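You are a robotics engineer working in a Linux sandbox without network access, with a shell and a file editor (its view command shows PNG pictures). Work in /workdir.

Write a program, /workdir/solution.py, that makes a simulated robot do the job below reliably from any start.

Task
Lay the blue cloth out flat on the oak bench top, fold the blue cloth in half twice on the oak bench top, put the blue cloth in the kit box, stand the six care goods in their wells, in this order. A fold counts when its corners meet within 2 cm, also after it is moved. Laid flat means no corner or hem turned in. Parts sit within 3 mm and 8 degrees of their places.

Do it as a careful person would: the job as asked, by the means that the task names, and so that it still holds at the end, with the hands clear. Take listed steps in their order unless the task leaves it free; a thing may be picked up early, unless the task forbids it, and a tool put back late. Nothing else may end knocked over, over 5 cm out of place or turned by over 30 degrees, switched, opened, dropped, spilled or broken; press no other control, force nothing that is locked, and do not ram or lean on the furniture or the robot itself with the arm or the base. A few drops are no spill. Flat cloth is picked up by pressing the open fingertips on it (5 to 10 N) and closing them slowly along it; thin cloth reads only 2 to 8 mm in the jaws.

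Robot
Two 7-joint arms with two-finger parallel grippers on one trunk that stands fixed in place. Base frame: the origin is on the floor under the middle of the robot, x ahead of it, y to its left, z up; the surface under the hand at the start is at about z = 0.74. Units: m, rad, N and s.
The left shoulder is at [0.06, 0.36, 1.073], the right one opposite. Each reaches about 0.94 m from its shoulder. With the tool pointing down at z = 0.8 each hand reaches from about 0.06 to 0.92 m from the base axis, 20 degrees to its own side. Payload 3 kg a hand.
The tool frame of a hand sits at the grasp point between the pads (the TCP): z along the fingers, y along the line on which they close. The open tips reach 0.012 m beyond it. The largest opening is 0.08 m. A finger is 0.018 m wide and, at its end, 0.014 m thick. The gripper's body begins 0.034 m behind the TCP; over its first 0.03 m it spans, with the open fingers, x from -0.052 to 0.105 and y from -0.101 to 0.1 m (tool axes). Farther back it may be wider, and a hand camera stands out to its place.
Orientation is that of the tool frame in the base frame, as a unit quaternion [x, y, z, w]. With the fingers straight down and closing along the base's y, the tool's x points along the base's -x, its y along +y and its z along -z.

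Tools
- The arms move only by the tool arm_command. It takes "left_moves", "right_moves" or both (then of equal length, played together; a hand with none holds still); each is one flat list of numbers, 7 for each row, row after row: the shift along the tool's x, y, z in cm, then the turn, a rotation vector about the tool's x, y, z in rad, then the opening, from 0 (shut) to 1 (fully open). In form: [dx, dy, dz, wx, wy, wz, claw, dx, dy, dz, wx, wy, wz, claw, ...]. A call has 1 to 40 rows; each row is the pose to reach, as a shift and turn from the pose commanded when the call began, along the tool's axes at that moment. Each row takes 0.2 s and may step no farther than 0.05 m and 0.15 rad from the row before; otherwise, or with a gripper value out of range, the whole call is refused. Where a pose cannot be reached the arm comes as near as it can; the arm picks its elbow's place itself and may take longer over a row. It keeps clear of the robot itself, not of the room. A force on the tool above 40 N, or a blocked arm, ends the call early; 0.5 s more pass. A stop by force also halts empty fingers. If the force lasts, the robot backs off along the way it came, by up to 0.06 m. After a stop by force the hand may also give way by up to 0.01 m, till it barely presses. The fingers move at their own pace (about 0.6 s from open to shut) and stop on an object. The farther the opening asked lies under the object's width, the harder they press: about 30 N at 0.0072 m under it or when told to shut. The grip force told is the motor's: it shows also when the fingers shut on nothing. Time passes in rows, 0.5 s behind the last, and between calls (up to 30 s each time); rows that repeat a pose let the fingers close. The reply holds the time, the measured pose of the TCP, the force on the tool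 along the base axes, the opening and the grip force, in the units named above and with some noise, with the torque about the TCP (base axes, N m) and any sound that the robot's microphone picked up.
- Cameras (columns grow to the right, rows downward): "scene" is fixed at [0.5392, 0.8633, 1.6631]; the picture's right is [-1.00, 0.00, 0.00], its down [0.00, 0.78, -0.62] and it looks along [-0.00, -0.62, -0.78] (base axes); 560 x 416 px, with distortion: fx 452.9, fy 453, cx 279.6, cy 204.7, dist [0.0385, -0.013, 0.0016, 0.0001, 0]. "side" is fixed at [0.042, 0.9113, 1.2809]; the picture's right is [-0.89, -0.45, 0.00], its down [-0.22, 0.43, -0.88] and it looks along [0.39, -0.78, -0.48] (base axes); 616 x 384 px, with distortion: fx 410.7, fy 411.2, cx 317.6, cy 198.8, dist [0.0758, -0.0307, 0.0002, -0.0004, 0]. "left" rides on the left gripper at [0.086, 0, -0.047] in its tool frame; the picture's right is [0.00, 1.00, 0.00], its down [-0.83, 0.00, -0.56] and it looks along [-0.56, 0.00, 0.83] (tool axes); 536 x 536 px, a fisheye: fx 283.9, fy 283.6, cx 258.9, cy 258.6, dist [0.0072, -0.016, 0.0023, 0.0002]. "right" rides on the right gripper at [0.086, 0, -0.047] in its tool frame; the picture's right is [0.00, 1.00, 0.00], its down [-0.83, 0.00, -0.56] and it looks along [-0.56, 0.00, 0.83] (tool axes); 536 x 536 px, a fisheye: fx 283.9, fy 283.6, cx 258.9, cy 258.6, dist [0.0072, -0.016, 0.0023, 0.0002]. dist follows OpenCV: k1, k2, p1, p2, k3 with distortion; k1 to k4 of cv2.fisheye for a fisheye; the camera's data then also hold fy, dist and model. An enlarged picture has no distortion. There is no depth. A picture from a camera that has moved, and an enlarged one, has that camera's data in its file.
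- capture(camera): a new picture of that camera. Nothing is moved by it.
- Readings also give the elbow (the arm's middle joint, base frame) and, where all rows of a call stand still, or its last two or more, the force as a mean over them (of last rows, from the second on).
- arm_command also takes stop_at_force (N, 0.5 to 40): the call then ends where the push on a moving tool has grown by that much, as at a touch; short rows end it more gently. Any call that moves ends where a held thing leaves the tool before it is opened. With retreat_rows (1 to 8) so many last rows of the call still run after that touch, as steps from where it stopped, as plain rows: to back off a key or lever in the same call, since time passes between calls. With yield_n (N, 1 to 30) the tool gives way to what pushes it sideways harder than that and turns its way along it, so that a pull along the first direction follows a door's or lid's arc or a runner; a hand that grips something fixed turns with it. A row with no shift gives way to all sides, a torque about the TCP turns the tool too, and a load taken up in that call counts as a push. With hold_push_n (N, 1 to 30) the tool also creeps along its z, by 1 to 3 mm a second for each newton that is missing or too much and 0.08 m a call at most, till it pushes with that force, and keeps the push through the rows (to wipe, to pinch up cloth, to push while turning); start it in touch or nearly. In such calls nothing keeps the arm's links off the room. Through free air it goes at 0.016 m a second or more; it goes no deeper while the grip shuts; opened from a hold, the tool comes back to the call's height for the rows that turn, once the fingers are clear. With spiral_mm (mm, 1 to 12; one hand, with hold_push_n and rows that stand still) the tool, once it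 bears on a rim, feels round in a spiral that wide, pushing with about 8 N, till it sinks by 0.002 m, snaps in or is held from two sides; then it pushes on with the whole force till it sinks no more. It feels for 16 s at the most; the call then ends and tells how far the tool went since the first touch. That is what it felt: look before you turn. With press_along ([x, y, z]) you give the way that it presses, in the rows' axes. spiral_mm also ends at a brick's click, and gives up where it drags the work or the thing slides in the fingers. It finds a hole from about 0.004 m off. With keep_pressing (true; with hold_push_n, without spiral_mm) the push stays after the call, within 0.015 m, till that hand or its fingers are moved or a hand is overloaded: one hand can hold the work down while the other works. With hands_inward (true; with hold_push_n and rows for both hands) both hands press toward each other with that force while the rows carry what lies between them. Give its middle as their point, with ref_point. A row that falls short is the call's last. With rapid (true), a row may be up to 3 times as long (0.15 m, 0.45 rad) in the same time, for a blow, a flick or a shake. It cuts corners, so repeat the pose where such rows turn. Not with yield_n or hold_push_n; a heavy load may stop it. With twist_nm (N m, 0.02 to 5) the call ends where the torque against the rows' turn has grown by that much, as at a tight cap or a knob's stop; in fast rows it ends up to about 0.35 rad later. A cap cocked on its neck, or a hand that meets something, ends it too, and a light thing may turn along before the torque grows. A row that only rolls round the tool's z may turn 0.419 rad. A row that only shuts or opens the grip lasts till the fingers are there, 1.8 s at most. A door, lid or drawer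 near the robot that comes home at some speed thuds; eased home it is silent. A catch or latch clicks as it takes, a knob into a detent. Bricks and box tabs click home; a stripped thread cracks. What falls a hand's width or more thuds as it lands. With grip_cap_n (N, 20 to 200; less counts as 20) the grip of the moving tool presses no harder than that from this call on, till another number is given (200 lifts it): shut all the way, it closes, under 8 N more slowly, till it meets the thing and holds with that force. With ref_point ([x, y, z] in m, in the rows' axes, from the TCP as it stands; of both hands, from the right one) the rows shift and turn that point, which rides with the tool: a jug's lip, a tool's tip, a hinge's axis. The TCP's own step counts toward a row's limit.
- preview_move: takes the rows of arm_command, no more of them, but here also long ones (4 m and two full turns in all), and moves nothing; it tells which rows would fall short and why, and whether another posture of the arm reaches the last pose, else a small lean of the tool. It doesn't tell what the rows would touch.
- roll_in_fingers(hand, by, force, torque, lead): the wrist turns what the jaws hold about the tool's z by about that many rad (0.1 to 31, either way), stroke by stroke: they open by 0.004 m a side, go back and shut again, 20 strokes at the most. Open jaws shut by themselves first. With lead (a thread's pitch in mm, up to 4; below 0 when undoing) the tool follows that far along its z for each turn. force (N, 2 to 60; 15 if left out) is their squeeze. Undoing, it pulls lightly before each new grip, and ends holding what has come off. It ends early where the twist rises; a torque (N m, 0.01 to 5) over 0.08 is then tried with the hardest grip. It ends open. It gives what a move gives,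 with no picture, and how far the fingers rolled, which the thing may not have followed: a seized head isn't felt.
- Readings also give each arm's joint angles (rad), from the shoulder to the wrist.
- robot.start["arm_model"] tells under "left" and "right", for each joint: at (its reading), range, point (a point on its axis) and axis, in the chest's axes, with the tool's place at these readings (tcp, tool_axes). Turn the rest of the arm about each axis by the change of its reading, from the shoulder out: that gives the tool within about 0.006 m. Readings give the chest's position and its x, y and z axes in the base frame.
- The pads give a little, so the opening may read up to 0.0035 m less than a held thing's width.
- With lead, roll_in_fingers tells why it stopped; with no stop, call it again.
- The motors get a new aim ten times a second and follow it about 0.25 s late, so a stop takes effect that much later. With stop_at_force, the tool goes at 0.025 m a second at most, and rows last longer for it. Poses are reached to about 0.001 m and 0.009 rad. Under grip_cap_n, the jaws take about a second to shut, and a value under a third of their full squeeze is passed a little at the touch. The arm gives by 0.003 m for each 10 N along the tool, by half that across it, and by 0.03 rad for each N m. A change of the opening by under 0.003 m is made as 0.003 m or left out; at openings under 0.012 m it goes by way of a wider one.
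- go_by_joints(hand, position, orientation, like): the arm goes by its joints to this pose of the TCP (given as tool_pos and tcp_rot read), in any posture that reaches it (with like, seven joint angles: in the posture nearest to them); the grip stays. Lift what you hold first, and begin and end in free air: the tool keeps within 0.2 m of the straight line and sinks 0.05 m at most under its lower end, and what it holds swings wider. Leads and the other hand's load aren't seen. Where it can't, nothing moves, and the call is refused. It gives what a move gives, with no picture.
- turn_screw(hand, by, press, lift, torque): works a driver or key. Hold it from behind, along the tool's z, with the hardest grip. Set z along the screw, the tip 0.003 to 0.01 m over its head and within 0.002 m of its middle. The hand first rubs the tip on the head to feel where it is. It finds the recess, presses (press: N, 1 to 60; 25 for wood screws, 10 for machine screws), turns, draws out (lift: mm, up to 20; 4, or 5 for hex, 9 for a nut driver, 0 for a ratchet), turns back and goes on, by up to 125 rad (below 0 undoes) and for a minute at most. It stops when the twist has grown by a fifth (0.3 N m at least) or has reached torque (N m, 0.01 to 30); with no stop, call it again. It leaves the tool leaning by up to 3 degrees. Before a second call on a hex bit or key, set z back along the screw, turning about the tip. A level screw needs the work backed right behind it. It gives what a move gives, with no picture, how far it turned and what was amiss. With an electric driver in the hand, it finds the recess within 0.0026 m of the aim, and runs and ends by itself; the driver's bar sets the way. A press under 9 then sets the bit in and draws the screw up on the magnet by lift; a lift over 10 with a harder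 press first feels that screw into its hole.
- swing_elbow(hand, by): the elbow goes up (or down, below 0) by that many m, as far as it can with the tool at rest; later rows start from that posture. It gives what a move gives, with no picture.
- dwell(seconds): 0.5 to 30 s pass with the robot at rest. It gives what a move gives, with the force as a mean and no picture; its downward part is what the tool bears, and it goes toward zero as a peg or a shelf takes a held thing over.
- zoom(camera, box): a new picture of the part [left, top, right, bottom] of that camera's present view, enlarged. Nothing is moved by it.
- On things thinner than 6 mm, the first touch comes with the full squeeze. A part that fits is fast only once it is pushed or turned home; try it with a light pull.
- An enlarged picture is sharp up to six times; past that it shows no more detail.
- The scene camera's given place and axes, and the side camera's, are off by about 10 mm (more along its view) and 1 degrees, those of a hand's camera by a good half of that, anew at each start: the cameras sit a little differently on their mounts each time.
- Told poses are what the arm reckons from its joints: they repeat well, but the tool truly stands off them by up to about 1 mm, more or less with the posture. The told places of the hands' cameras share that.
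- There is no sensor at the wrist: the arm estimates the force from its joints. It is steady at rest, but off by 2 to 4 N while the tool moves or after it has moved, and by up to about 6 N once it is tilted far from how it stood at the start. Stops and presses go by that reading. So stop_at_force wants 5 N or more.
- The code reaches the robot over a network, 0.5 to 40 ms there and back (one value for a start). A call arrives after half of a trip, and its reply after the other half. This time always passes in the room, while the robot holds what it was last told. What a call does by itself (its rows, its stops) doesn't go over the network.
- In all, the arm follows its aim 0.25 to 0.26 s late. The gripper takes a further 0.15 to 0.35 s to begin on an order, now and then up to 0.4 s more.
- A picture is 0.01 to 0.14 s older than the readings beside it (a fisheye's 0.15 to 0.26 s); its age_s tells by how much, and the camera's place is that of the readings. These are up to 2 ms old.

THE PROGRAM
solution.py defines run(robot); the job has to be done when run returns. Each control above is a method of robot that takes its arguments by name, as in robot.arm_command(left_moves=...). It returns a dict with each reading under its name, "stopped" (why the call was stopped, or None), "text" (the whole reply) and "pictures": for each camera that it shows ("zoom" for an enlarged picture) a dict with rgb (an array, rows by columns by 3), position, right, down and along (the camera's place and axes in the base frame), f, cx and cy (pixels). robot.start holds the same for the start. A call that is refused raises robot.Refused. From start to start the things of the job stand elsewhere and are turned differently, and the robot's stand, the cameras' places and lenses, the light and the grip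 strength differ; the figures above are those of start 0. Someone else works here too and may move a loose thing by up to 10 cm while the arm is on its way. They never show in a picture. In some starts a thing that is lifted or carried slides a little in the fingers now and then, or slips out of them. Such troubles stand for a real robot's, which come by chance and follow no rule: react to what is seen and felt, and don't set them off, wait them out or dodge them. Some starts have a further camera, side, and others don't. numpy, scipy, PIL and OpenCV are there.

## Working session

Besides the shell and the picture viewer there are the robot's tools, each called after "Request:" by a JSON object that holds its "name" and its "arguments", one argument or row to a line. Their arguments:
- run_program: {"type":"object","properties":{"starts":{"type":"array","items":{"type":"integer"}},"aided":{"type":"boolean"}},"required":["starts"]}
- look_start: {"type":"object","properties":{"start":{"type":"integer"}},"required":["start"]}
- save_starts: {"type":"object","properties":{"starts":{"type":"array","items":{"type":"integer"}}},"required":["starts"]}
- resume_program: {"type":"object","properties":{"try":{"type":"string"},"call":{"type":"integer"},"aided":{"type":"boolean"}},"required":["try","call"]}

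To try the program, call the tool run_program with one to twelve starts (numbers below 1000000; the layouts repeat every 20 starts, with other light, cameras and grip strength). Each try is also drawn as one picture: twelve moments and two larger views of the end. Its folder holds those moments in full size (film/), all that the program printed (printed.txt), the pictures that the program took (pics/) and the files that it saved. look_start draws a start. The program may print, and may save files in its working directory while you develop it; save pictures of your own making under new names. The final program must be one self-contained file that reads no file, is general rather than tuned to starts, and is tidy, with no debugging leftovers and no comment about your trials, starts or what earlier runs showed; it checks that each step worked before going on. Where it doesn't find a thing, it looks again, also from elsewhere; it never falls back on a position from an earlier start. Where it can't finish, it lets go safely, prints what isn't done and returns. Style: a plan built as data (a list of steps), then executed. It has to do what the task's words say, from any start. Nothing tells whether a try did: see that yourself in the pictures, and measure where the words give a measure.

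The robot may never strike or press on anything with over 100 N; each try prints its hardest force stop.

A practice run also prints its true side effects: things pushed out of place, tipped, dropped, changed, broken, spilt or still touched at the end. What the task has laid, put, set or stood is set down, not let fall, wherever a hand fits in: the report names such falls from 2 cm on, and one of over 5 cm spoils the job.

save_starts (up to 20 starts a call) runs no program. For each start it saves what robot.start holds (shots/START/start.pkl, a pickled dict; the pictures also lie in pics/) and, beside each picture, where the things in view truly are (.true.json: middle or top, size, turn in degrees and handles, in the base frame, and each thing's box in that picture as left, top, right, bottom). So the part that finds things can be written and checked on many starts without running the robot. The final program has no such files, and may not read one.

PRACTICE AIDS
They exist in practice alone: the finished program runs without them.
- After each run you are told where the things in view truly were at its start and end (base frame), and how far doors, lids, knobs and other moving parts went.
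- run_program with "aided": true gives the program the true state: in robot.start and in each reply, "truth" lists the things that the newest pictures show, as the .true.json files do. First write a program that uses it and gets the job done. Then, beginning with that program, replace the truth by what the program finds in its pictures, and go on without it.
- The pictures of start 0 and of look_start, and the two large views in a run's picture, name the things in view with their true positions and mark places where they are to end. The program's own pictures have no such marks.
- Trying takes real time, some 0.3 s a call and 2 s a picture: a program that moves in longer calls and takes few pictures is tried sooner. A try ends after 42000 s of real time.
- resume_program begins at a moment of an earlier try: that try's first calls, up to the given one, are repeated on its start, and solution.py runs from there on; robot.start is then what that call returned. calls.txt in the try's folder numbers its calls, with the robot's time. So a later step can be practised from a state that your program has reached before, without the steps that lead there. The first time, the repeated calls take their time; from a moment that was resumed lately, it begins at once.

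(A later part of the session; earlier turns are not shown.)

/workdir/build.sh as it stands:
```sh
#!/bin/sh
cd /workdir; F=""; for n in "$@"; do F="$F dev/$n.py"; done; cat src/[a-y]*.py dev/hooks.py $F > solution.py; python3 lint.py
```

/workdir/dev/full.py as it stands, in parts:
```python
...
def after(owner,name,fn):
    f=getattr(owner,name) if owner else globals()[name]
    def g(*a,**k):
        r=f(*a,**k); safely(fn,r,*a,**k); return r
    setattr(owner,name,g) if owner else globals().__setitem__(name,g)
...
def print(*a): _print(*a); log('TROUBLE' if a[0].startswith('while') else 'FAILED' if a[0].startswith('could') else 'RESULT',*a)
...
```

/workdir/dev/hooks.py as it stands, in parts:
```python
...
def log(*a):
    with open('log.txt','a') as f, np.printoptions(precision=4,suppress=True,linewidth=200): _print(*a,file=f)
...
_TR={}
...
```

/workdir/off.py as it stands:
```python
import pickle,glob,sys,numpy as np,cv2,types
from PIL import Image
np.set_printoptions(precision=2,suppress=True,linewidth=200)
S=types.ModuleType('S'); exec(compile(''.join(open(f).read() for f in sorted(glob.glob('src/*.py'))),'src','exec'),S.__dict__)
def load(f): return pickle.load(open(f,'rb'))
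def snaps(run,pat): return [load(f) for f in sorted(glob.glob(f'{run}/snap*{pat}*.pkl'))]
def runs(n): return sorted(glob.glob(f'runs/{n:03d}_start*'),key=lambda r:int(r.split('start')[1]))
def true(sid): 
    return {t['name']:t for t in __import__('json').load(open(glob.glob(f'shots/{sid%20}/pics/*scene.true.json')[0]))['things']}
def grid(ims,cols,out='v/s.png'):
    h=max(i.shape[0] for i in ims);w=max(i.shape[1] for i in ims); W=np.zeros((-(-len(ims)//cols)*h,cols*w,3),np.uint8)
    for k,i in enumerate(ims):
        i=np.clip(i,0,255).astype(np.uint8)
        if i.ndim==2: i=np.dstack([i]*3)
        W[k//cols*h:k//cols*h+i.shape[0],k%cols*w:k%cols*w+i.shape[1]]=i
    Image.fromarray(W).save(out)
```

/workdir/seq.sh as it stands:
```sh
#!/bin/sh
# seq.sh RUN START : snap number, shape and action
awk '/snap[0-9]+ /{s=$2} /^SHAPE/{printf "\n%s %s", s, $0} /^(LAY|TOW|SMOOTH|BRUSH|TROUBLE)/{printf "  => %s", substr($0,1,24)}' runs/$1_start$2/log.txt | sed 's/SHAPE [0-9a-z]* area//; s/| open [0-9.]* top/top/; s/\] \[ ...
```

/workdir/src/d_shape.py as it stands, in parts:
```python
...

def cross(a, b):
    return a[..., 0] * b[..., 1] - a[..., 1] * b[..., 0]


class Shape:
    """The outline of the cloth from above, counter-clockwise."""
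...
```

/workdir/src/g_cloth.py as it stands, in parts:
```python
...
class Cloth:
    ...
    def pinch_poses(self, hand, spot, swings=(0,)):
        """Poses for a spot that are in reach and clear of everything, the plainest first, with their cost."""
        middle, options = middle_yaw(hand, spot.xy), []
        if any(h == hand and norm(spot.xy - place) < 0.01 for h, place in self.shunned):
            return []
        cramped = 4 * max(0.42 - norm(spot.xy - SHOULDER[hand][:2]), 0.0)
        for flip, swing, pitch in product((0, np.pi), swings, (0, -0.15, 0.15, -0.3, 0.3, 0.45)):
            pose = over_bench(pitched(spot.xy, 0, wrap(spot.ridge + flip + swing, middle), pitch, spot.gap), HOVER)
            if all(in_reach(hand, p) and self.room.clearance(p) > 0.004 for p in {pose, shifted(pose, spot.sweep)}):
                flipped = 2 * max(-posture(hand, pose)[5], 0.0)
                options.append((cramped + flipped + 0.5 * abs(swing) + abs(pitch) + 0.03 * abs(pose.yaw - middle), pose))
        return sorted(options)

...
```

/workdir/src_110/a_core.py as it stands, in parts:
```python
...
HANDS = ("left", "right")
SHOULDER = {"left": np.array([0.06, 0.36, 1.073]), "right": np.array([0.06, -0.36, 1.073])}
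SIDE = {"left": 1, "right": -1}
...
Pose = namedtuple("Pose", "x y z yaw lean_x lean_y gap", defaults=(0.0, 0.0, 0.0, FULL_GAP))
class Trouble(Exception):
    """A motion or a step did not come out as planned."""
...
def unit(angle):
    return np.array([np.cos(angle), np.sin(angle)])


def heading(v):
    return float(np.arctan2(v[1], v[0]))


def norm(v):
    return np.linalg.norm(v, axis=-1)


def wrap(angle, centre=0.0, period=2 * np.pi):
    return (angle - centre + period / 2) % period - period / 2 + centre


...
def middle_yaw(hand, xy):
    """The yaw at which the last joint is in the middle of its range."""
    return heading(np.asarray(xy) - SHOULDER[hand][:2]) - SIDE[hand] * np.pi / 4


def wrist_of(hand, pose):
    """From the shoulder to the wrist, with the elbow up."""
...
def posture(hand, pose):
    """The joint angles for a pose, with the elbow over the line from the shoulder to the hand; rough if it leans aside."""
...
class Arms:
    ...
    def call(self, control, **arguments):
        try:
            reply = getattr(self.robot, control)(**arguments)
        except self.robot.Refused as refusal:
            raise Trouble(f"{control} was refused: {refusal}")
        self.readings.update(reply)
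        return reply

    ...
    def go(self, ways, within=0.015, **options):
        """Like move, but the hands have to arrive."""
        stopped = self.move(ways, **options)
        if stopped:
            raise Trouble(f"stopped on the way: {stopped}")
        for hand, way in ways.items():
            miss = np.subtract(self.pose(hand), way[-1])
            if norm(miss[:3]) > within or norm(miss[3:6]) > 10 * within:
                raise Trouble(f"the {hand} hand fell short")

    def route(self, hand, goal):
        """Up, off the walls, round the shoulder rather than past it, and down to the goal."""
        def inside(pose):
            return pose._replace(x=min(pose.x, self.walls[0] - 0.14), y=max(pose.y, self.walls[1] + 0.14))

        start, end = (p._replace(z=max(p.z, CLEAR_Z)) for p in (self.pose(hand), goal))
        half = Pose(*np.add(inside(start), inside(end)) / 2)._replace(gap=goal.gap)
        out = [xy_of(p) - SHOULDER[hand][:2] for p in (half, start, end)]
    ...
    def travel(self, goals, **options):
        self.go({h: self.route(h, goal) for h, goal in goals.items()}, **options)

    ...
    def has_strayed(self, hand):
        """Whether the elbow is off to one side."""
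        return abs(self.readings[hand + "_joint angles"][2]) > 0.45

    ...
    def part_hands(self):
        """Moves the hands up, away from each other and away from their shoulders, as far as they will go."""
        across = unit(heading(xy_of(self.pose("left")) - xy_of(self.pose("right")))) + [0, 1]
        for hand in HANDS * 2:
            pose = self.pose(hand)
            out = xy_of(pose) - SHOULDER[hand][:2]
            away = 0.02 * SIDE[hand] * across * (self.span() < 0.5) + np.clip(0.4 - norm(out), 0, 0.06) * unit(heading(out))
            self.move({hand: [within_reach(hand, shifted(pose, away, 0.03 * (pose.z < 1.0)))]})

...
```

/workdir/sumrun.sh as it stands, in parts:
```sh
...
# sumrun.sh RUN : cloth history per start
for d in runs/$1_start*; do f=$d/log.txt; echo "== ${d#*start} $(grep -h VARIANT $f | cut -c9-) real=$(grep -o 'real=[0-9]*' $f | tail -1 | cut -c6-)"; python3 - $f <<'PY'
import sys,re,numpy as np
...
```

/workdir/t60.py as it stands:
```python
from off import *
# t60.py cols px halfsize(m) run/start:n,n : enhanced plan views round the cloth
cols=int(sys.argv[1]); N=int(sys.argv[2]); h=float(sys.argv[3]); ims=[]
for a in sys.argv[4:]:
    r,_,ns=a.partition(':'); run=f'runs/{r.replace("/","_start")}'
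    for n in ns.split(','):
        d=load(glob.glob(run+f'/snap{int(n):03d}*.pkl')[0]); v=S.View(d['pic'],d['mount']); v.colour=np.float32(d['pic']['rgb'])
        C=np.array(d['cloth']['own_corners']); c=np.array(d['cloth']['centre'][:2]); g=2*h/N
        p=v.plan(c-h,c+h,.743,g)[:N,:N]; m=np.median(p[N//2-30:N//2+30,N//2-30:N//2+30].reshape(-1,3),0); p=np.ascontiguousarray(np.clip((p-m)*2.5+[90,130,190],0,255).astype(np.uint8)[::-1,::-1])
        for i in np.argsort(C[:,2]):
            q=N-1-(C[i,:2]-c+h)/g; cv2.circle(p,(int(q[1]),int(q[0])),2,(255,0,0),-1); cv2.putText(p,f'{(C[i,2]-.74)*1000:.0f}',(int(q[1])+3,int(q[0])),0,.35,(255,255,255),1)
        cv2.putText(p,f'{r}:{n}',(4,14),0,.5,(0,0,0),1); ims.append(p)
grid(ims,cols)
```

```bash
cd /workdir; grep edges runs/117_start177/log.txt; awk '/^#29[5-9] |^#30[0-9] |^#31[0-6] |^#35[2-9] |^#36[0-4] /' runs/117_start177/log.txt | sed 's/real=[0-9]* //; s/ [og]=[-0-9.]*//g; s/\(\.[0-9][0-9]\)[0-9]*/\1/g' | cut -c1-290; cat runs/117_start177/printed.txt | head -30; grep -h 'q3=' runs/117_start1*/log.txt | grep -o 'R=.* q3=[-0-9.]*' | grep -o 'q3=[-0-9.]*' | cut -c4- | python3 -c "
import sys,numpy as np
a=np.array([float(x) for x in sys.stdin]); print(len(a),np.percentile(a,[0,1,5,50,95,99,100]))"
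```

```text
edges [ 0.2918  0.9889 -0.5408  0.6599] bay [ 0.5534 -0.1208] work [0.55   0.1677]
#295 snap45 left see_lay-cloth-flat ([[0.39, 0.26, 0.75], [0.66, 0.26, 0.74], [0.66, -0.01, 0.74], [0.44, 0.02, 0.74]], 0.93, 0.75)
#296  n=13  clk=658.4 L=[0.62, 0.22, 0.77, -2.34, -0.00, 0.00] F=[0.6, -0.3, -0.3] e=0.34 q3=0.22 R=[0.44, 0.05, 0.77, 0.79, 0.00, 0.00] F=[0.3, -0.9, -0.3] e=-0.20 q3=0.19
#297  n=5  clk=660.0 L=[0.62, 0.22, 0.75, -2.34, 0.00, 0.00] F=[-0.8, -0.6, 1.3] e=0.34 q3=0.21 R=[0.44, 0.04, 0.75, 0.79, -0.00, 0.00] F=[2.0, 0.3, -0.3] e=-0.20 q3=0.18
#298  n=12  clk=662.9 L=[0.66, 0.27, 0.75, -2.34, 0.00, -0.00] F=[0.8, -0.5, 1.1] e=0.36 q3=0.20 R=[0.37, -0.01, 0.75, 0.79, -0.00, -0.00] F=[-0.4, 1.0, -0.3] e=-0.22 q3=0.15
#299  n=5  clk=664.4 L=[0.68, 0.29, 0.85, -2.34, 0.00, -0.00] F=[0.3, -0.5, 0.0] e=0.37 q3=0.26 R=[0.36, -0.03, 0.85, 0.79, -0.00, -0.00] F=[0.4, 1.2, -0.2] e=-0.28 q3=0.31
#300  n=11  clk=667.2 L=[0.55, 0.08, 1.04, -1.56, -0.00, 0.45] F=[-0.6, 0.1, 0.6] e=0.28 q3=0.31 R=[0.57, -0.27, 0.96, 1.57, -0.00, -0.00] F=[-0.7, -0.5, 0.4] e=-0.34 q3=0.01
#301 snap46 left see_lay-cloth-flat ([[0.33, 0.22, 0.75], [0.60, 0.23, 0.74], [0.62, -0.02, 0.74], [0.39, -0.01, 0.74]], 0.86, 0.76)
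#302  n=25  clk=674.1 L=[0.58, 0.21, 0.77, -2.34, -0.10, -0.10] F=[0.8, 0.1, 2.0] e=0.31 q3=0.09 R=[0.34, 0.20, 0.77, -0.74, 0.33, -0.29] F=[-0.1, 1.9, -0.3] e=-0.06 q3=-0.65
#303  n=5  clk=675.6 L=[0.58, 0.21, 0.75, -2.34, -0.10, -0.10] F=[2.0, 0.1, 1.7] e=0.31 q3=0.09 R=[0.34, 0.20, 0.75, -0.74, 0.33, -0.31] F=[-0.9, 0.0, 2.6] e=-0.05 q3=-0.68
#304  n=17 {'hold_push_n': 7} clk=679.6 L=[0.56, 0.21, 0.75, -2.34, -0.10, -0.10] F=[1.9, -0.2, 5.9] e=0.31 q3=0.10 R=[0.36, 0.20, 0.75, -0.74, 0.33, -0.30] F=[-0.1, 1.6, 7.4] e=-0.05 q3=-0.68
#305  n=1  clk=680.3 L=[0.56, 0.21, 0.78, -2.34, -0.10, -0.10] F=[0.5, 0.5, -0.3] e=0.31 q3=0.11 R=[0.36, 0.20, 0.78, -0.74, 0.33, -0.30] F=[1.0, 0.4, -0.9] e=-0.06 q3=-0.70
#306  n=15  clk=684.0 L=[0.33, 0.29, 1.04, -0.80, 0.10, -0.11] F=[-0.2, -1.3, 0.0] e=0.34 q3=0.19 R=[0.33, 0.08, 1.05, 0.78, 0.31, 0.31] F=[-1.0, 1.2, -1.5] e=-0.39 q3=-1.06
#307  n=15 {'stop_at_force': 6} clk=685.5 L=[0.33, 0.30, 1.05, -0.80, 0.10, -0.11] F=[0.6, -4.9, 1.1] e=0.34 q3=0.16 R=[0.33, 0.07, 1.05, 0.78, 0.31, 0.31] F=[0.2, 3.9, 0.0] e=-0.41 q3=-1.04 STOP stopped in row 5 (right hand): the force on the tool changed by as much as was asked; the comm
#308  n=14  clk=689.6 L=[0.66, 0.28, 0.77, -0.81, 0.10, -0.10] F=[0.9, -2.4, 0.7] e=0.35 q3=0.14 R=[0.66, 0.05, 0.77, 0.79, 0.31, 0.32] F=[-0.1, -0.8, 0.5] e=-0.37 q3=-2.09
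#309  n=1  clk=692.2 L=[0.66, 0.28, 0.77, -0.81, 0.10, -0.10] F=[0.8, -2.1, 0.7] e=0.35 q3=0.14 R=[0.66, 0.05, 0.76, 0.79, 0.31, 0.32] F=[0.9, -1.0, 0.6] e=-0.37 q3=-2.09
#310  n=5  clk=693.8 L=[0.66, 0.31, 0.87, -0.81, 0.10, -0.10] F=[1.8, -2.0, -0.3] e=0.36 q3=0.17 R=[0.66, 0.01, 0.86, 0.79, 0.31, 0.32] F=[0.5, 0.2, -0.3] e=-0.42 q3=-1.95
#311  n=10  clk=695.0 L=[0.64, 0.27, 0.92, -0.94, 0.09, -0.02] F=[-0.4, -4.5, 2.0] e=0.35 q3=0.17 R=[0.64, -0.02, 0.91, 0.92, 0.26, 0.27] F=[-1.6, 4.1, 1.0] e=-0.46 q3=-1.85 STOP stopped in row 4 (right hand): the arm was blocked (forearm on something outside); the commanded pose is now th
#312  n=2  clk=696.0 L=[0.64, 0.32, 0.95, -0.93, 0.09, -0.02] F=[0.4, -1.4, -0.8] e=0.36 q3=0.15
#313  n=2  clk=697.6 R=[0.64, -0.02, 0.91, 0.92, 0.26, 0.27] F=[-0.3, -2.2, -1.0] e=-0.45 q3=-1.91 STOP stopped in row 2 (right hand): the arm was blocked (forearm on something outside); the commanded pose is now the measured one
#314  n=2  clk=698.5 L=[0.64, 0.36, 0.98, -0.93, 0.09, -0.02] F=[0.2, -2.5, 0.3] e=0.36 q3=0.13
#315  n=2  clk=699.4 R=[0.64, -0.03, 0.92, 0.94, 0.26, 0.28] F=[-1.6, -0.7, -0.2] e=-0.45 q3=-1.89 STOP stopped in row 2 (right hand): the arm was blocked; the commanded pose is now the measured one
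#316 go_by_joints n=0 {'hand': 'right'} clk=701.1 R=[0.64, -0.03, 0.92, 0.93, 0.25, 0.28] F=[0.8, -0.5, -0.6] e=-0.45 q3=-1.91 STOP stopped (right hand): the arm was blocked (forearm on something outside); the commanded pose is now the measured one
#352 go_by_joints n=0 {'hand': 'right'} clk=735.4 R=[0.61, -0.03, 1.04, 1.03, 0.24, 0.29] F=[0.7, 0.0, 0.3] e=-0.45 q3=-1.68 STOP stopped (right hand): the arm was blocked (forearm on something outside); the commanded pose is now the measured one
#353  n=12  clk=737.2 L=[0.62, 0.46, 1.01, -1.02, 0.07, 0.04] F=[-0.1, -0.8, 0.0] e=0.38 q3=0.03 R=[0.61, -0.03, 1.04, 1.04, 0.24, 0.28] F=[0.4, -0.9, -0.6] e=-0.44 q3=-1.70 STOP stopped in row 3 (right hand): the arm was blocked; the commanded pose is now the measured one
#354  n=1  clk=737.9 L=[0.62, 0.46, 1.01, -1.02, 0.07, 0.04] F=[-0.1, -0.6, -0.1] e=0.38 q3=0.03
#355  n=1  clk=738.6 R=[0.61, -0.03, 1.04, 1.04, 0.24, 0.28] F=[0.6, -0.7, 0.1] e=-0.44 q3=-1.70
#356  n=1  clk=739.4 L=[0.62, 0.46, 1.01, -1.02, 0.07, 0.04] F=[-0.3, -0.7, 0.0] e=0.38 q3=0.03
#357  n=1  clk=740.1 R=[0.61, -0.03, 1.04, 1.04, 0.24, 0.28] F=[0.6, -0.6, -0.1] e=-0.44 q3=-1.70
#358 go_by_joints n=0 {'hand': 'right'} clk=741.3 R=[0.61, -0.04, 1.07, 1.03, 0.27, 0.31] F=[-0.4, -0.1, 0.8] e=-0.45 q3=-1.63 STOP stopped (right hand): the arm was blocked; the commanded pose is now the measured one
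#359  n=12  clk=743.2 L=[0.62, 0.45, 1.01, -1.02, 0.06, 0.05] F=[0.2, -0.7, -0.1] e=0.37 q3=0.03 R=[0.60, -0.04, 1.07, 1.05, 0.27, 0.30] F=[1.4, 0.5, 0.2] e=-0.44 q3=-1.65 STOP stopped in row 3 (right hand): the arm was blocked (forearm on something outside); the commanded pose is now the 
#360  n=1  clk=743.9 L=[0.62, 0.45, 1.01, -1.02, 0.06, 0.05] F=[0.2, -0.7, -0.1] e=0.37 q3=0.03
#361  n=1  clk=744.6 R=[0.60, -0.04, 1.07, 1.05, 0.27, 0.30] F=[1.4, 0.6, 0.2] e=-0.44 q3=-1.65
#362  n=1  clk=745.4 L=[0.62, 0.45, 1.01, -1.02, 0.06, 0.05] F=[0.2, -0.7, -0.1] e=0.37 q3=0.03
#363  n=1  clk=746.1 R=[0.60, -0.04, 1.07, 1.05, 0.27, 0.30] F=[1.4, 0.6, 0.2] e=-0.44 q3=-1.65
#364 go_by_joints n=0 {'hand': 'right'} clk=748.4 R=[0.60, -0.05, 1.15, 1.04, 0.36, 0.34] F=[0.9, 1.9, -0.5] e=-0.44 q3=-1.45 STOP stopped (right hand): the arm was blocked; the commanded pose is now the measured one
while spreading the cloth: the cloth is not in the fingers
while spreading the cloth: stopped on the way: stopped in row 4 (right hand): the arm was blocked (forearm on something outside); the commanded pose is now the measured one
while spreading the cloth: stopped on the way: stopped in row 3 (right hand): the arm was blocked (forearm on something outside); the commanded pose is now the measured one
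while spreading the cloth: stopped on the way: stopped in row 3 (right hand): the arm was blocked; the commanded pose is now the measured one
while spreading the cloth: stopped on the way: stopped in row 3 (right hand): the arm was blocked; the commanded pose is now the measured one
while spreading the cloth: stopped on the way: stopped in row 3 (right hand): the arm was blocked (forearm on something outside); the commanded pose is now the measured one
while spreading the cloth: stopped on the way: stopped in row 4 (right hand): the arm was blocked (forearm on something outside); the commanded pose is now the measured one
while spreading the cloth: stopped on the way: stopped in row 3 (right hand): the arm was blocked (forearm on something outside); the commanded pose is now the measured one
while spreading the cloth: stopped on the way: stopped in row 3 (right hand): the arm was blocked; the commanded pose is now the measured one
while spreading the cloth: stopped on the way: stopped in row 3 (right hand): the arm was blocked (forearm on something outside); the commanded pose is now the measured one
while spreading the cloth: stopped on the way: stopped in row 3 (right hand): the arm was blocked (forearm on something outside); the commanded pose is now the measured one
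while spreading the cloth: the hands cannot both reach the cloth
could not put the cloth in the kit box: the cloth has not stayed folded
5540 [-2.093   -0.55883 -0.218    0.175    0.442    0.60661  1.646  ]
```

```bash
cd /workdir; cat > t71.py <<'EOF'
from off import *
import re
R=[]
for f in glob.glob('runs/11[07]_*/log.txt')+glob.glob('runs/100_*/log.txt'):
    prev={}
    for l in open(f):
        for h,p,q in re.findall(r' ([LR])=(\[[^\]]*\]) F=.*? q3=([-\d.]+)',l):
            p=eval(p); hand='left' if h=='L' else 'right'; q=float(q)
            d=(p[3]-S.middle_yaw(hand,p[:2]))*S.SIDE[hand]
            if p[2]<.79: R.append((d,q))
            if abs(q)>.9 and abs(prev.get(h,(0,))[0])<=.9: print(f[5:17],l.split()[0],h,np.array(p),q,'d',round(d,2),'from',prev.get(h))
            prev[h]=(q,round(d,2),np.round(p,2).tolist())
R=np.array(R)
for a in np.arange(-2.8,2.8,.4):
    m=(R[:,0]>a)&(R[:,0]<=a+.4)
    if m.sum(): print(round(a,1),m.sum(),np.percentile(R[m,1],[0,10,50,90,100]))
EOF
python3 t71.py
cat > dev/y.py <<'EOF'
_run=run
def run(robot):
    _run(robot); a=_ARMS[0]
    a.travel({'left':Pose(.58,.5,1.0,-1.57)})
    a.go({'right':a.route('right',Pose(.34,.2,.8,-.74,.33,-.29))},within=.06)
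    a.go({'right':[Pose(.33,.2,.95,-.3,.33,-.1),Pose(.33,.08,1.05,.78,.31,.31)]},within=.06)
    a.call('swing_elbow',hand='right',by=.3); log('SW',a.readings['right_joint angles'],a.readings['text'])
    a.go({'right':[Pose(.66,.05,.8,.78,.31,.31)]},within=.06)
    a.call('swing_elbow',hand='right',by=.3); log('SW',a.readings['right_joint angles'])
after(Folder,'hem_from',lambda r,*a:log('HEM',r,a[1],_TR['blue cloth']['own_corners']))
EOF
./build.sh res full x y; echo "base='110_start158',steps=('slide_over_edge','fold_second')" > queue.txt
```

```text
117_start176 #517 R [ 0.42 -0.07  0.86  1.66 -0.09  0.41] 1.07 d -0.19 from (0.665, -0.1, [0.42, -0.01, 0.76, 1.66, -0.08, 0.41])
117_start169 #160 L [ 0.58  0.52  0.96 -1.57  0.    0.01] -0.913 d -1.08 from (-0.616, 0.92, [0.72, 0.0, 0.85, -0.36, -0.0, -0.0])
117_start169 #527 L [ 0.77  0.16  1.05 -1.14 -0.    0.  ] 1.061 d -0.09 from (0.475, 0.75, [0.37, 0.13, 0.78, -0.68, 0.0, -0.0])
117_start169 #533 L [ 0.42  0.23  0.86 -1.14  0.   -0.01] 1.48 d -0.02 from (0.887, 0.1, [0.42, 0.18, 0.76, -1.14, 0.0, -0.01])
117_start174 #409 L [ 0.41  0.22  0.86 -0.76  0.   -0.  ] 0.901 d 0.4 from (0.298, 0.42, [0.42, 0.21, 0.76, -0.76, 0.01, -0.0])
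117_start174 #456 L [ 0.58  0.52  0.96 -1.57  0.    0.01] -0.902 d -1.08 from (-0.611, 0.93, [0.73, -0.0, 0.85, -0.35, -0.0, -0.0])
117_start179 #73 L [ 0.43  0.23  0.85 -1.08  0.01  0.01] 1.0 d 0.05 from (0.372, 0.11, [0.42, 0.2, 0.75, -1.08, 0.01, 0.0])
117_start179 #282 L [ 0.42  0.23  0.85 -1.84  0.    0.  ] 1.112 d -0.71 from (0.461, -0.58, [0.42, 0.17, 0.75, -1.84, 0.0, 0.01])
117_start179 #475 R [ 0.5  -0.32  0.87  3.92 -0.14  0.14] 1.335 d -3.05 from (0.791, -3.05, [0.5, -0.32, 0.77, 3.92, -0.14, 0.14])
110_start156 #450 L [ 0.39  0.24  0.86 -0.78 -0.   -0.  ] 0.967 d 0.36 from (0.307, 0.39, [0.41, 0.22, 0.76, -0.78, -0.01, -0.0])
110_start156 #576 R [ 0.42 -0.76  0.78 -1.54  0.01 -0.56] -0.901 d 1.5 from (-0.761, 1.5, [0.42, -0.76, 0.82, -1.54, 0.01, -0.56])
117_start177 #149 L [ 0.51  0.35  0.89 -0.    0.    0.42] -1.175 d 0.8 from (-0.801, 0.8, [0.51, 0.35, 0.79, -0.0, 0.0, 0.42])
117_start177 #306 R [0.33 0.09 1.05 0.79 0.32 0.31] -1.063 d 1.02 from (-0.703, 2.61, [0.36, 0.2, 0.78, -0.74, 0.33, -0.31])
110_start168 #188 L [ 0.52  0.37  0.89  0.01 -0.01  0.43] -0.991 d 0.78 from (-0.745, 0.78, [0.52, 0.37, 0.79, 0.01, -0.01, 0.43])
110_start160 #223 R [ 0.42 -0.07  0.86  1.33  0.01  0.33] 1.018 d 0.13 from (0.497, 0.23, [0.42, -0.01, 0.76, 1.33, 0.01, 0.33])
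110_start159 #47 L [ 0.42  0.23  0.85 -1.36 -0.   -0.  ] 1.012 d -0.22 from (0.438, -0.05, [0.42, 0.15, 0.75, -1.36, -0.0, -0.0])
110_start159 #337 L [ 0.39  0.23  0.85 -0.81 -0.   -0.  ] 1.021 d 0.35 from (0.312, 0.37, [0.4, 0.22, 0.75, -0.81, 0.0, -0.0])
110_start159 #485 L [ 0.39  0.24  0.86 -0.81 -0.    0.  ] 0.941 d 0.32 from (0.281, 0.35, [0.4, 0.23, 0.76, -0.81, -0.0, 0.0])
117_start180 #77 L [ 0.77  0.18  1.05 -2.    0.   -0.  ] 1.119 d -0.96 from (0.862, 0.08, [0.5, 0.13, 0.78, -1.19, -0.0, -0.0])
117_start180 #83 L [ 0.42  0.24  0.85 -1.99  0.    0.01] 1.477 d -0.88 from (0.895, -0.8, [0.42, 0.2, 0.75, -1.99, 0.0, 0.01])
110_start157 #274 R [ 0.58 -0.27  0.96  1.57  0.01 -0.01] -1.028 d -0.62 from (-0.75, 1.25, [0.42, 0.01, 0.86, 0.34, 0.35, 0.08])
110_start157 #349 L [ 0.52  0.33  0.77 -1.56  0.   -0.14] 0.986 d -0.72 from (0.148, -0.28, [0.55, 0.09, 1.04, -1.56, -0.0, 0.44])
110_start157 #359 L [ 0.68  0.32  0.85 -1.99 -0.06 -0.13] 1.052 d -1.14 from (0.899, -1.03, [0.68, 0.25, 0.75, -1.99, -0.06, -0.13])
110_start157 #367 R [ 0.33  0.09  1.05  2.36 -0.22  0.21] 0.909 d -0.56 from (0.073, 0.83, [0.45, 0.1, 0.78, 0.83, 0.2, 0.22])
110_start152 #100 R [ 0.4   0.02  1.05  2.55 -0.25  0.17] 0.949 d -0.93 from (0.319, 0.35, [0.53, 0.2, 0.78, 1.31, 0.07, 0.29])
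110_start152 #174 R [ 0.4   0.05  1.05  3.01 -0.45  0.06] 1.014 d -1.35 from (0.353, 0.19, [0.57, 0.23, 0.78, 1.45, 0.05, 0.45])
110_start152 #278 R [ 0.4   0.07  1.05  2.02 -0.13  0.27] 1.171 d -0.34 from (0.15, 0.78, [0.5, 0.05, 0.78, 0.75, 0.22, 0.2])
117_start170 #80 R [ 0.79 -0.02  1.05  1.72  0.05  0.51] 0.901 d -0.49 from (0.899, -0.47, [0.79, -0.01, 1.05, 1.71, 0.07, 0.52])
117_start170 #85 R [ 0.45 -0.07  0.86  1.71 -0.11  0.41] 1.147 d -0.27 from (0.723, -0.23, [0.44, -0.04, 0.76, 1.71, -0.11, 0.41])
117_start170 #408 R [ 0.46 -0.07  0.87 -0.74  0.32 -0.31] -0.99 d 2.15 from (-0.696, 2.21, [0.46, -0.04, 0.77, -0.74, 0.32, -0.32])
117_start170 #454 R [ 0.44 -0.07  0.86  1.57 -0.    0.3 ] 1.018 d -0.14 from (0.508, -0.08, [0.45, -0.03, 0.76, 1.57, -0.0, 0.3])
117_start178 #68 L [ 0.55  0.04  1.04 -1.57 -0.    0.45] 1.95 d -0.21 from (0.813, -1.36, [0.42, 0.38, 0.86, -2.1, 0.0, 0.0])
110_start158 #143 L [ 0.58  0.31  0.89  0.01 -0.02  0.42] -0.934 d 0.9 from (-0.726, 0.89, [0.58, 0.31, 0.79, 0.01, -0.02, 0.42])
117_start173 #305 L [ 0.49  0.23  0.86 -1.04  0.03 -0.32] 0.977 d 0.04 from (0.6, 0.09, [0.49, 0.2, 0.76, -1.04, 0.03, -0.32])
-2.8 4 [0.49 0.49 0.5  0.51 0.52]
-2.4 12 [0.18 0.18 0.24 0.5  0.53]
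-2.0 66 [-0.4   0.17  0.38  0.66  0.7 ]
-1.6 1966 [-0.29 -0.01  0.21  0.42  0.67]
-1.2 1897 [-0.38 -0.08  0.21  0.38  0.92]
-0.8 945 [-0.39 -0.13  0.15  0.33  1.01]
-0.4 1051 [-0.35 -0.14  0.16  0.34  0.72]
-0.0 1863 [-0.38 -0.09  0.12  0.3   1.01]
0.4 2568 [-2.09 -0.14  0.13  0.26  0.5 ]
0.8 754 [-0.73 -0.3   0.06  0.24  0.37]
1.2 295 [-0.9  -0.27 -0.03  0.14  0.41]
1.6 206 [-0.5  -0.28 -0.14  0.16  0.41]
2.0 95 [-0.7  -0.35 -0.02  0.32  0.46]
2.4 11 [-0.7  -0.68  0.01  0.18  0.25]
attr? room min
attr? goods get
unused start_id
unused thing
```

Request:
{"name": "resume_program", "arguments": {
  "try": "110_start158",
  "call": 130,
  "aided": true
}}

```text
start 158: the program ran to its end; ended at 294 s after 25 calls; force stops 0; side effects: none; picture: runs/119_start158/film.png
truly, at the start (base frame, m): blue cloth middle [0.644, 0.336, 0.758], its own corners [[0.549, 0.361, 0.762], [0.623, 0.332, 0.741], [0.617, 0.275, 0.755], [0.681, 0.449, 0.741]], 29% lying open; oak bench top top [0.69, 0.01, 0.74], turned -90.0 degrees; kit box top [0.6, -0.168, 0.744], turned -90.0 degrees; teal wash bottle middle [0.533, -0.497, 0.775], turned 136.0 degrees; yellow wax stick middle [0.396, -0.26, 0.768], turned -74.0 degrees; pink polish jar middle [0.565, -0.009, 0.761], turned -105.0 degrees; red dusting brush middle [0.408, -0.408, 0.768], turned -8.0 degrees; green silk reel middle [0.446, -0.416, 0.763], turned 88.0 degrees; purple pearl vial middle [0.474, -0.211, 0.765], turned 117.0 degrees; navy kit box middle [0.6, -0.22, 0.753], turned -90.0 degrees
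truly, at the end (base frame, m): blue cloth middle [0.604, 0.426, 0.743], its own corners [[0.539, 0.364, 0.752], [0.538, 0.357, 0.742], [0.535, 0.359, 0.742], [0.537, 0.362, 0.741]], 26% lying open; oak bench top top [0.69, 0.01, 0.74], turned -90.0 degrees; kit box top [0.6, -0.168, 0.744], turned -90.0 degrees; teal wash bottle middle [0.533, -0.497, 0.775], turned 136.0 degrees; yellow wax stick middle [0.396, -0.26, 0.768], turned -74.0 degrees; pink polish jar middle [0.641, -0.438, 0.761], turned -147.0 degrees; red dusting brush middle [0.408, -0.408, 0.768], turned -8.0 degrees; green silk reel middle [0.446, -0.416, 0.763], turned 88.0 degrees; purple pearl vial middle [0.474, -0.211, 0.765], turned 117.0 degrees; navy kit box middle [0.6, -0.22, 0.753], turned -90.0 degrees; purple seed bead jar middle [0.975, 0.33, 0.782], turned -81.0 degrees; orange seed bead jar middle [0.97, 0.51, 0.782], turned -99.0 degrees
```

```bash
cd /workdir; tail -32 runs/119_start158/log.txt | sed 's/real=[0-9]* //; s/ [og]=[-0-9.]*//g' | cut -c1-260
```

```text
#19 go_by_joints n=0 {'hand': 'left'} clk=278.3 L=[0.5775, 0.3539, 1.0405, -1.5708, -0.0029, 0.4536] F=[0.7, 0.9, 1.8] e=0.3482 q3=0.068
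SHAPE f2 area 0.249 frame [143 145] miss 5 | open 0.26 top 0.752 [12  3  3 11 11  5] [[2, 3, 8], [1, -4, -2], [-2, -2, -2], [0, 1, -3]]
#20  n=5  clk=280.7 L=[0.5804, 0.4997, 0.9999, -1.5708, 0.0042, 0.0014] F=[-0.3, 0.8, 1.1] e=0.3841 q3=-0.143
#21  n=24  clk=286.2 R=[0.3407, 0.2015, 0.8042, -0.7446, 0.3312, -0.2831] F=[-0.3, 2.3, 0.2] e=-0.0868 q3=-0.459
#22  n=13  clk=289.4 R=[0.3302, 0.08, 1.0494, 0.7823, 0.3102, 0.3112] F=[-0.9, 1.9, 0.1] e=-0.3691 q3=-0.515
#23 swing_elbow n=0 {'hand': 'right', 'by': 0.3} clk=290.2 R=[0.3303, 0.0799, 1.0496, 0.7823, 0.3102, 0.3112] F=[-1.0, 2.4, -0.2] e=-0.37 q3=-0.515
TEXT right hand out of reach, approached as far as the arm can: row 1
SW [1.527, -0.248, -0.515, 2.51, -0.492, 0.459, 0.62] clock: 290.2
left_tool_pos: [0.5804, 0.499, 1.0001]
left_tcp_rot: [0.707, 0.707, 0.002, 0.001]
left_force: [0.4, 1.1, 2.2]
left_ft_torque: [-0.23, 0.17, -0.01]
left_opening: 0.0797
left_gripper_force: 0.1
left_joint angles: [-0.119, 0.054, -0.143, 2.197, 0.01, 0.885, -1.84]
left_elbow: [0.1561, 0.383, 1.3841]
right_tool_pos: [0.3303, 0.0799, 1.0496]
right_tcp_rot: [-0.372, 0.902, 0.084, 0.201]
right_force: [-1.0, 2.4, -0.2]
right_ft_torque: [-0.35, 0.09, -0.1]
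right_opening: 0.0797
right_gripper_force: 0.1
right_joint angles: [1.527, -0.248, -0.515, 2.51, -0.492, 0.459, 0.62]
right_elbow: [0.1001, -0.37, 1.397]
right hand out of reach, approached as far as the arm can: row 1
chest position: [0.0, -0.0001, 1.0729]
chest axes: [[1.0, 0.0, 0.0], [0.0, 1.0, 0.0], [0.0, 0.0, 1.0]]
stops so far: 1
#24  n=10  clk=292.7 R=[0.6585, 0.05, 0.7988, 0.7861, 0.3039, 0.3093] F=[-1.5, 1.5, -1.2] e=-0.17 q3=-0.129
#25 swing_elbow n=0 {'hand': 'right', 'by': 0.3} clk=293.5 R=[0.6589, 0.0496, 0.7991, 0.7842, 0.3079, 0.3106] F=[-0.5, 0.3, -1.6] e=-0.1699 q3=-0.127
TEXT right hand out of reach, approached as far as the arm can: row 1
SW [0.761, 0.82, -0.127, 1.724, 0.689, 0.211, -0.74]
```

```bash
cd /workdir; grep 'HEM\|RES edge' runs/119_start158/log.txt; python3 - <<'EOF'
p='/workdir/src/a_core.py'; s=open(p).read()
s=s.replace('''            if norm(miss[:3]) > within or norm(miss[3:6]) > 10 * within:
                raise Trouble(f"the {hand} hand fell short")
''','''            if norm(miss[:3]) > within or norm(miss[3:6]) > 10 * within:
                raise Trouble(f"the {hand} hand fell short")
            self.tuck_elbow(hand)

    def tuck_elbow(self, hand):
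        """Swings the elbow back up if it has sunk to one side, where it could meet a wall."""
        elbow = np.subtract(self.readings[hand + "_elbow"], SHOULDER[hand])
        if abs(cross(unit(heading(wrist_of(hand, self.pose(hand)))), elbow)) > 0.12:
            self.call("swing_elbow", hand=hand, by=0.3)
''')
s=s.replace('''        for hand in HANDS * 2:
            pose = self.pose(hand)
''','''        for hand in HANDS * 2:
            self.tuck_elbow(hand)
            pose = self.pose(hand)
''')
s=s.replace('''def wrap(angle''','''def cross(a, b):
    return a[..., 0] * b[..., 1] - a[..., 1] * b[..., 0]


def wrap(angle''')
s=s.replace('''"""Whether the elbow is off to one side."""''','''"""Whether the upper arm is wound round."""''')
open(p,'w').write(s)
p='/workdir/src/d_shape.py'; s=open(p).read()
s=s.replace('''def cross(a, b):
    return a[..., 0] * b[..., 1] - a[..., 1] * b[..., 0]


''','')
open(p,'w').write(s)
p='/workdir/src/g_cloth.py'; s=open(p).read()
s=s.replace('''                flipped = 2 * max(-posture(hand, pose)[5], 0.0)
                options.append((cramped + flipped + 0.5 * abs(swing) + abs(pitch) + 0.03 * abs(pose.yaw - middle), pose))''','''                flipped = 2 * max(-posture(hand, pose)[5], 0.0)
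                wound = np.interp(abs(pose.yaw - middle), (0, 2.1, 2.65), (0, 0.06, 1.5))
                options.append((cramped + flipped + wound + 0.5 * abs(swing) + abs(pitch), pose))''')
open(p,'w').write(s)
EOF
./seq.sh 117 175 | cut -c1-150; ./seq.sh 117 180 | cut -c1-150
```

```text
RES edge 0.6082027897031739 [[0.541, 0.623, 0.732], [0.538, 0.626, 0.748], [0.539, 0.342, 0.745], [0.544, 0.342, 0.741]]
HEM 0.018168687122502303 [0.5788 0.341 ] [[0.544, 0.407, 0.811], [0.542, 0.398, 0.809], [0.533, 0.362, 0.746], [0.537, 0.362, 0.741]]

snap21 0.25 frame [161 193] miss 59 top 0.801 [ 92 69 163 153 139 104] => TOW False 
snap22 0.232 frame [156 194] miss 56 top 0.782 [ 96 92 158 83 179 77] => LAY False 0 
snap23 0.424 frame [236 241] miss 132 top 0.779 [174 151 252 206 261 105] => LAY False 0 
snap24 0.456 frame [251 254] miss 147 top 0.77 [185 160 259 239 301 118] => LAY False 1 
snap25 0.59 frame [267 272] miss 64 top 0.771 [159 195 268 238 323 267] => LAY False 0 
snap26 0.712 frame [267 279] miss 81 top 0.765 [184 198 270 265 354 273] => LAY False 0 
snap27 0.851 frame [275 279] miss 26 tips [3, 3, 3, 2] top 0.77 [230 255 274 257 360 357] => LAY False 0 
snap28 0.836 frame [274 285] miss 42 tips [9, 2, -3, 6] top 0.779 [279 215 273 256 354 370] => LAY False 1 
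snap29 0.852 frame [281 286] miss 64 top 0.777 [243 213 279 271 380 325] => LAY True 2 
snap30 0.62 frame [239 274] miss 72 top 0.774 [229 145 267 181 343 236] => LAY False 3 
snap31 0.577 frame [216 299] miss 77 top 0.768 [218 142 267 144 335 211] => TOW True 
snap32 0.208 frame [140 175] miss 36 top 0.789 [ 73 103 150 117 98 72] => LAY False 0 
snap33 0.321 frame [181 255] miss 105 top 0.786 [101 160 239 64 240 138] => LAY False 0 
snap34 0.679 frame [260 273] miss 62 top 0.765 [239 190 240 266 366 284] => LAY False 0 
snap36 0.297 frame [112 257] miss 25 top 0.781 [ 57 231 26 212 216 233] => LAY False 1 
snap37 0.316 frame [118 288] miss 31 top 0.771 [ 67 258 66 255 267 263] => LAY False 2 
snap38 0.434 frame [141 297] miss 42 top 0.773 [ 43 193 66 270 207 253] => LAY False 3 
snap39 0.46 frame [185 288] miss 65 top 0.774 [ 28 151 139 263 155 250] => TOW True 
snap40 0.269 frame [155 224] miss 81 top 0.782 [ 93 115 124 135 126 51] => LAY False 0 
snap41 0.423 frame [196 264] miss 97 top 0.774 [ 82 126 124 260 193 178] => LAY False 0 
snap42 0.672 frame [212 294] miss 47 top 0.765 [109 197 115 256 232 268] => LAY False 0 
snap43 0.764 frame [229 290] miss 24 tips [6, -6, 3, 11] top 0.76 [202 229 180 256 298 317] => BRUSH [-6, 11] D=359 [ar
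snap44 0.789 frame [238 290] miss 24 tips [3, 0, 3, 6] top 0.76 [212 228 187 262 299 330] => LAY False 0 
snap45 0.887 frame [282 286] miss 60 top 0.766 [246 213 266 268 380 315] => LAY False 0 
snap46 0.777 frame [256 283] miss 31 tips [9, -11, 3, 7] top 0.764 [246 185 217 247 319 310] => LAY False 1 
snap47 0.826 frame [268 272] miss 42 tips [36, -21, 7, 9] top 0.766 [238 191 218 257 319 316] => BRUSH [36, 7] D=379 [arr
snap48 0.884 frame [282 283] miss 46 [289 278 237 209] [352 360] tips [50, -6, 4, 10] top 0.76 [251 199 218 275 325 336] => BRUSH [50, 4] D=405 [arr
snap50 0.724 frame [224 287] miss 45 tips [1, 3, 6, 6] top 0.76 [253 201 219 236 295 341] => LAY True 2 
snap51 0.732 frame [251 282] miss 64 top 0.776 [252 157 188 236 281 298] => LAY False 3 
snap52 0.691 frame [242 276] miss 65 top 0.773 [244 151 189 239 274 297] => TOW True 
snap53 0.235 frame [132 220] miss 71 top 0.784 [ 12 91 144 64 95 67] => LAY False 0 
snap54 0.245 frame [110 273] miss 58 top 0.784 [ 40 178 177 40 157 64] => LAY False 1 
snap55 0.421 frame [192 288] miss 114 top 0.769 [ 68 199 245 161 197 96]
snap56 SHAPE end top 0.769 [ 68 199 245 161 197 96]

snap21 0.239 frame [163 170] miss 44 top 0.799 [ 94 48 163 135 115 114] => TOW False 
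snap22 0.224 frame [132 208] miss 56 top 0.797 [ 89 87 179 63 170 92] => LAY False 0 
snap23 0.303 frame [211 237] miss 133 top 0.777 [131 117 166 209 246 153] => LAY False 0 
snap24 0.319 frame [220 245] miss 135 top 0.778 [129 116 172 216 245 154] => LAY False 1 
snap25 0.522 frame [254 265] miss 107 top 0.77 [108 226 259 221 315 233] => LAY False 0 
snap26 0.54 frame [203 385] miss 131 top 0.762 [181 226 261 265 388 121] => LAY False 1 
snap27 0.518 frame [203 382] miss 141 top 0.767 [178 215 244 265 383 128] => LAY False 2 
snap28 0.851 frame [266 285] miss 28 tips [5, -8, 4, 0] top 0.767 [252 248 247 267 380 335] => LAY False 0 
snap29 0.864 frame [270 286] miss 29 [284 267 251 234] [346 385] tips [8, 2, 7, 7] top 0.76 [226 263 272 245 379 330] => LAY False 1 
snap30 0.737 frame [253 274] miss 24 tips [9, -11, -12, 0] top 0.77 [201 254 213 268 340 326] => LAY True 2 
snap31 0.578 frame [205 272] miss 27 top 0.778 [117 217 161 257 277 269] => LAY False 3 
snap32 0.851 frame [265 282] miss 29 tips [0, 4, 20, 7] top 0.776 [245 207 260 250 353 326] => BRUSH [0, 20] D=372 [arr
snap33 0.877 frame [271 289] miss 27 [278 253 243 267] [363 372] tips [-4, 3, 23, 6] top 0.772 [245 203 268 257 354 334] => LAY False 4 
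snap34 0.852 frame [262 281] miss 30 tips [-1, 0, 2, 22] top 0.766 [249 203 269 251 361 325] => BRUSH [0, 22] D=375 [arr
snap35 0.87 frame [266 283] miss 27 [262 281 255 249] [379 360] tips [-1, -4, 3, 23] top 0.764 [252 203 273 252 363 329] => LAY True 5 
snap36 0.561 frame [229 252] miss 46 top 0.778 [116 185 72 235 221 231] => TOW True 
snap37 0.291 frame [135 232] miss 41 top 0.788 [123 110 227 118 212 118] => LAY False 0 
snap38 0.322 frame [154 285] miss 89 top 0.767 [183 134 180 160 248 48] => LAY False 1 
snap39 0.316 frame [155 286] miss 92 top 0.77 [182 140 189 156 251 53] => LAY False 2 
snap40 0.689 frame [246 276] miss 33 top 0.766 [229 221 230 203 351 269] => LAY False 0 
snap41 0.63 frame [231 271] miss 35 top 0.766 [218 210 233 202 345 260] => LAY False 1 
snap42 0.721 frame [236 303] miss 36 top 0.766 [252 177 252 235 379 257] => LAY True 2 
snap43 0.599 frame [200 298] miss 51 top 0.769 [236 155 264 153 337 242] => LAY False 3 
snap44 0.871 frame [278 280] miss 44 top 0.758 [244 220 248 266 377 309] => LAY False 0 
snap45 0.938 frame [283 285] miss 34 top 0.754 [250 242 261 274 381 342] => LAY False 0 
snap46 0.946 frame [280 290] miss 36 top 0.752 [247 250 280 261 394 337] => LAY False 1 
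snap47 0.876 frame [281 285] miss 31 top 0.765 [252 250 263 260 387 336] => LAY True 2 
snap48 0.688 frame [236 276] miss 36 top 0.775 [242 135 237 168 324 234] => LAY False 3 
snap49 0.912 frame [281 286] miss 33 [238 277 274 282] [364 392] tips [18, -8, 2, 1] top 0.754 [254 244 273 276 395 343] => BRUSH [18, 2] D=385 [arr
snap50 0.941 frame [283 287] miss 19 [273 280 277 262] [380 393] tips [13, -8, 3, 1] top 0.762 [263 262 279 278 394 370] => BRUSH [13, 3] D=397 [arr
snap51 0.94 frame [282 286] miss 17 [270 280 277 268] [383 392] tips [11, -7, 3, 1] top 0.762 [264 264 279 278 394 372] => LAY False 4 
snap52 0.94 frame [284 289] miss 32 [251 281 275 277] [364 401] tips [4, 0, 4, 1] top 0.759 [255 259 277 276 402 350] => SMOOTH [4, 4] D=374 [arr
snap53 0.967 frame [284 291] miss 24 [256 281 280 284] [377 402] tips [16, -1, 3, 1] top 0.757 [264 257 281 280 403 360] => BRUSH [16, 3] D=397 [arr
snap54 0.975 frame [285 290] miss 14 [275 284 282 276] [388 402] tips [9, -1, 1, 1] top 0.761 [272 270 283 282 403 378] => SMOOTH [-1, 1] D=402 [ar
snap55 0.978 frame [286 290] miss 16 [275 284 283 275] [388 403] tips [10, 0, 3, 2] top 0.761 [272 271 283 284 405 378] => BRUSH [10, 3] D=401 [arr
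snap56 0.979 frame [286 289] miss 16 [277 285 282 272] [387 403] tips [11, 2, 3, 2] top 0.761 [272 271 283 284 405 378] => LAY True 5 
snap57 0.809 frame [274 281] miss 41 top 0.765 [256 153 257 276 325 331] => LAY False 6 
snap58 0.937 frame [280 285] miss 21 [249 282 273 274] [390 372] tips [-2, 19, 3, 1] top 0.751 [255 252 274 275 392 353]
snap59 SHAPE end top 0.751 [255 252 274 275 392 353]
```

```bash
cd /workdir; python3 t60.py 6 300 0.2 117/175:27,28,29,30,31,43,44,45,46,47,48,50 117/180:44,45,46,47,48,49,50,52,53,55,57,58
```

```text
(no output)
```

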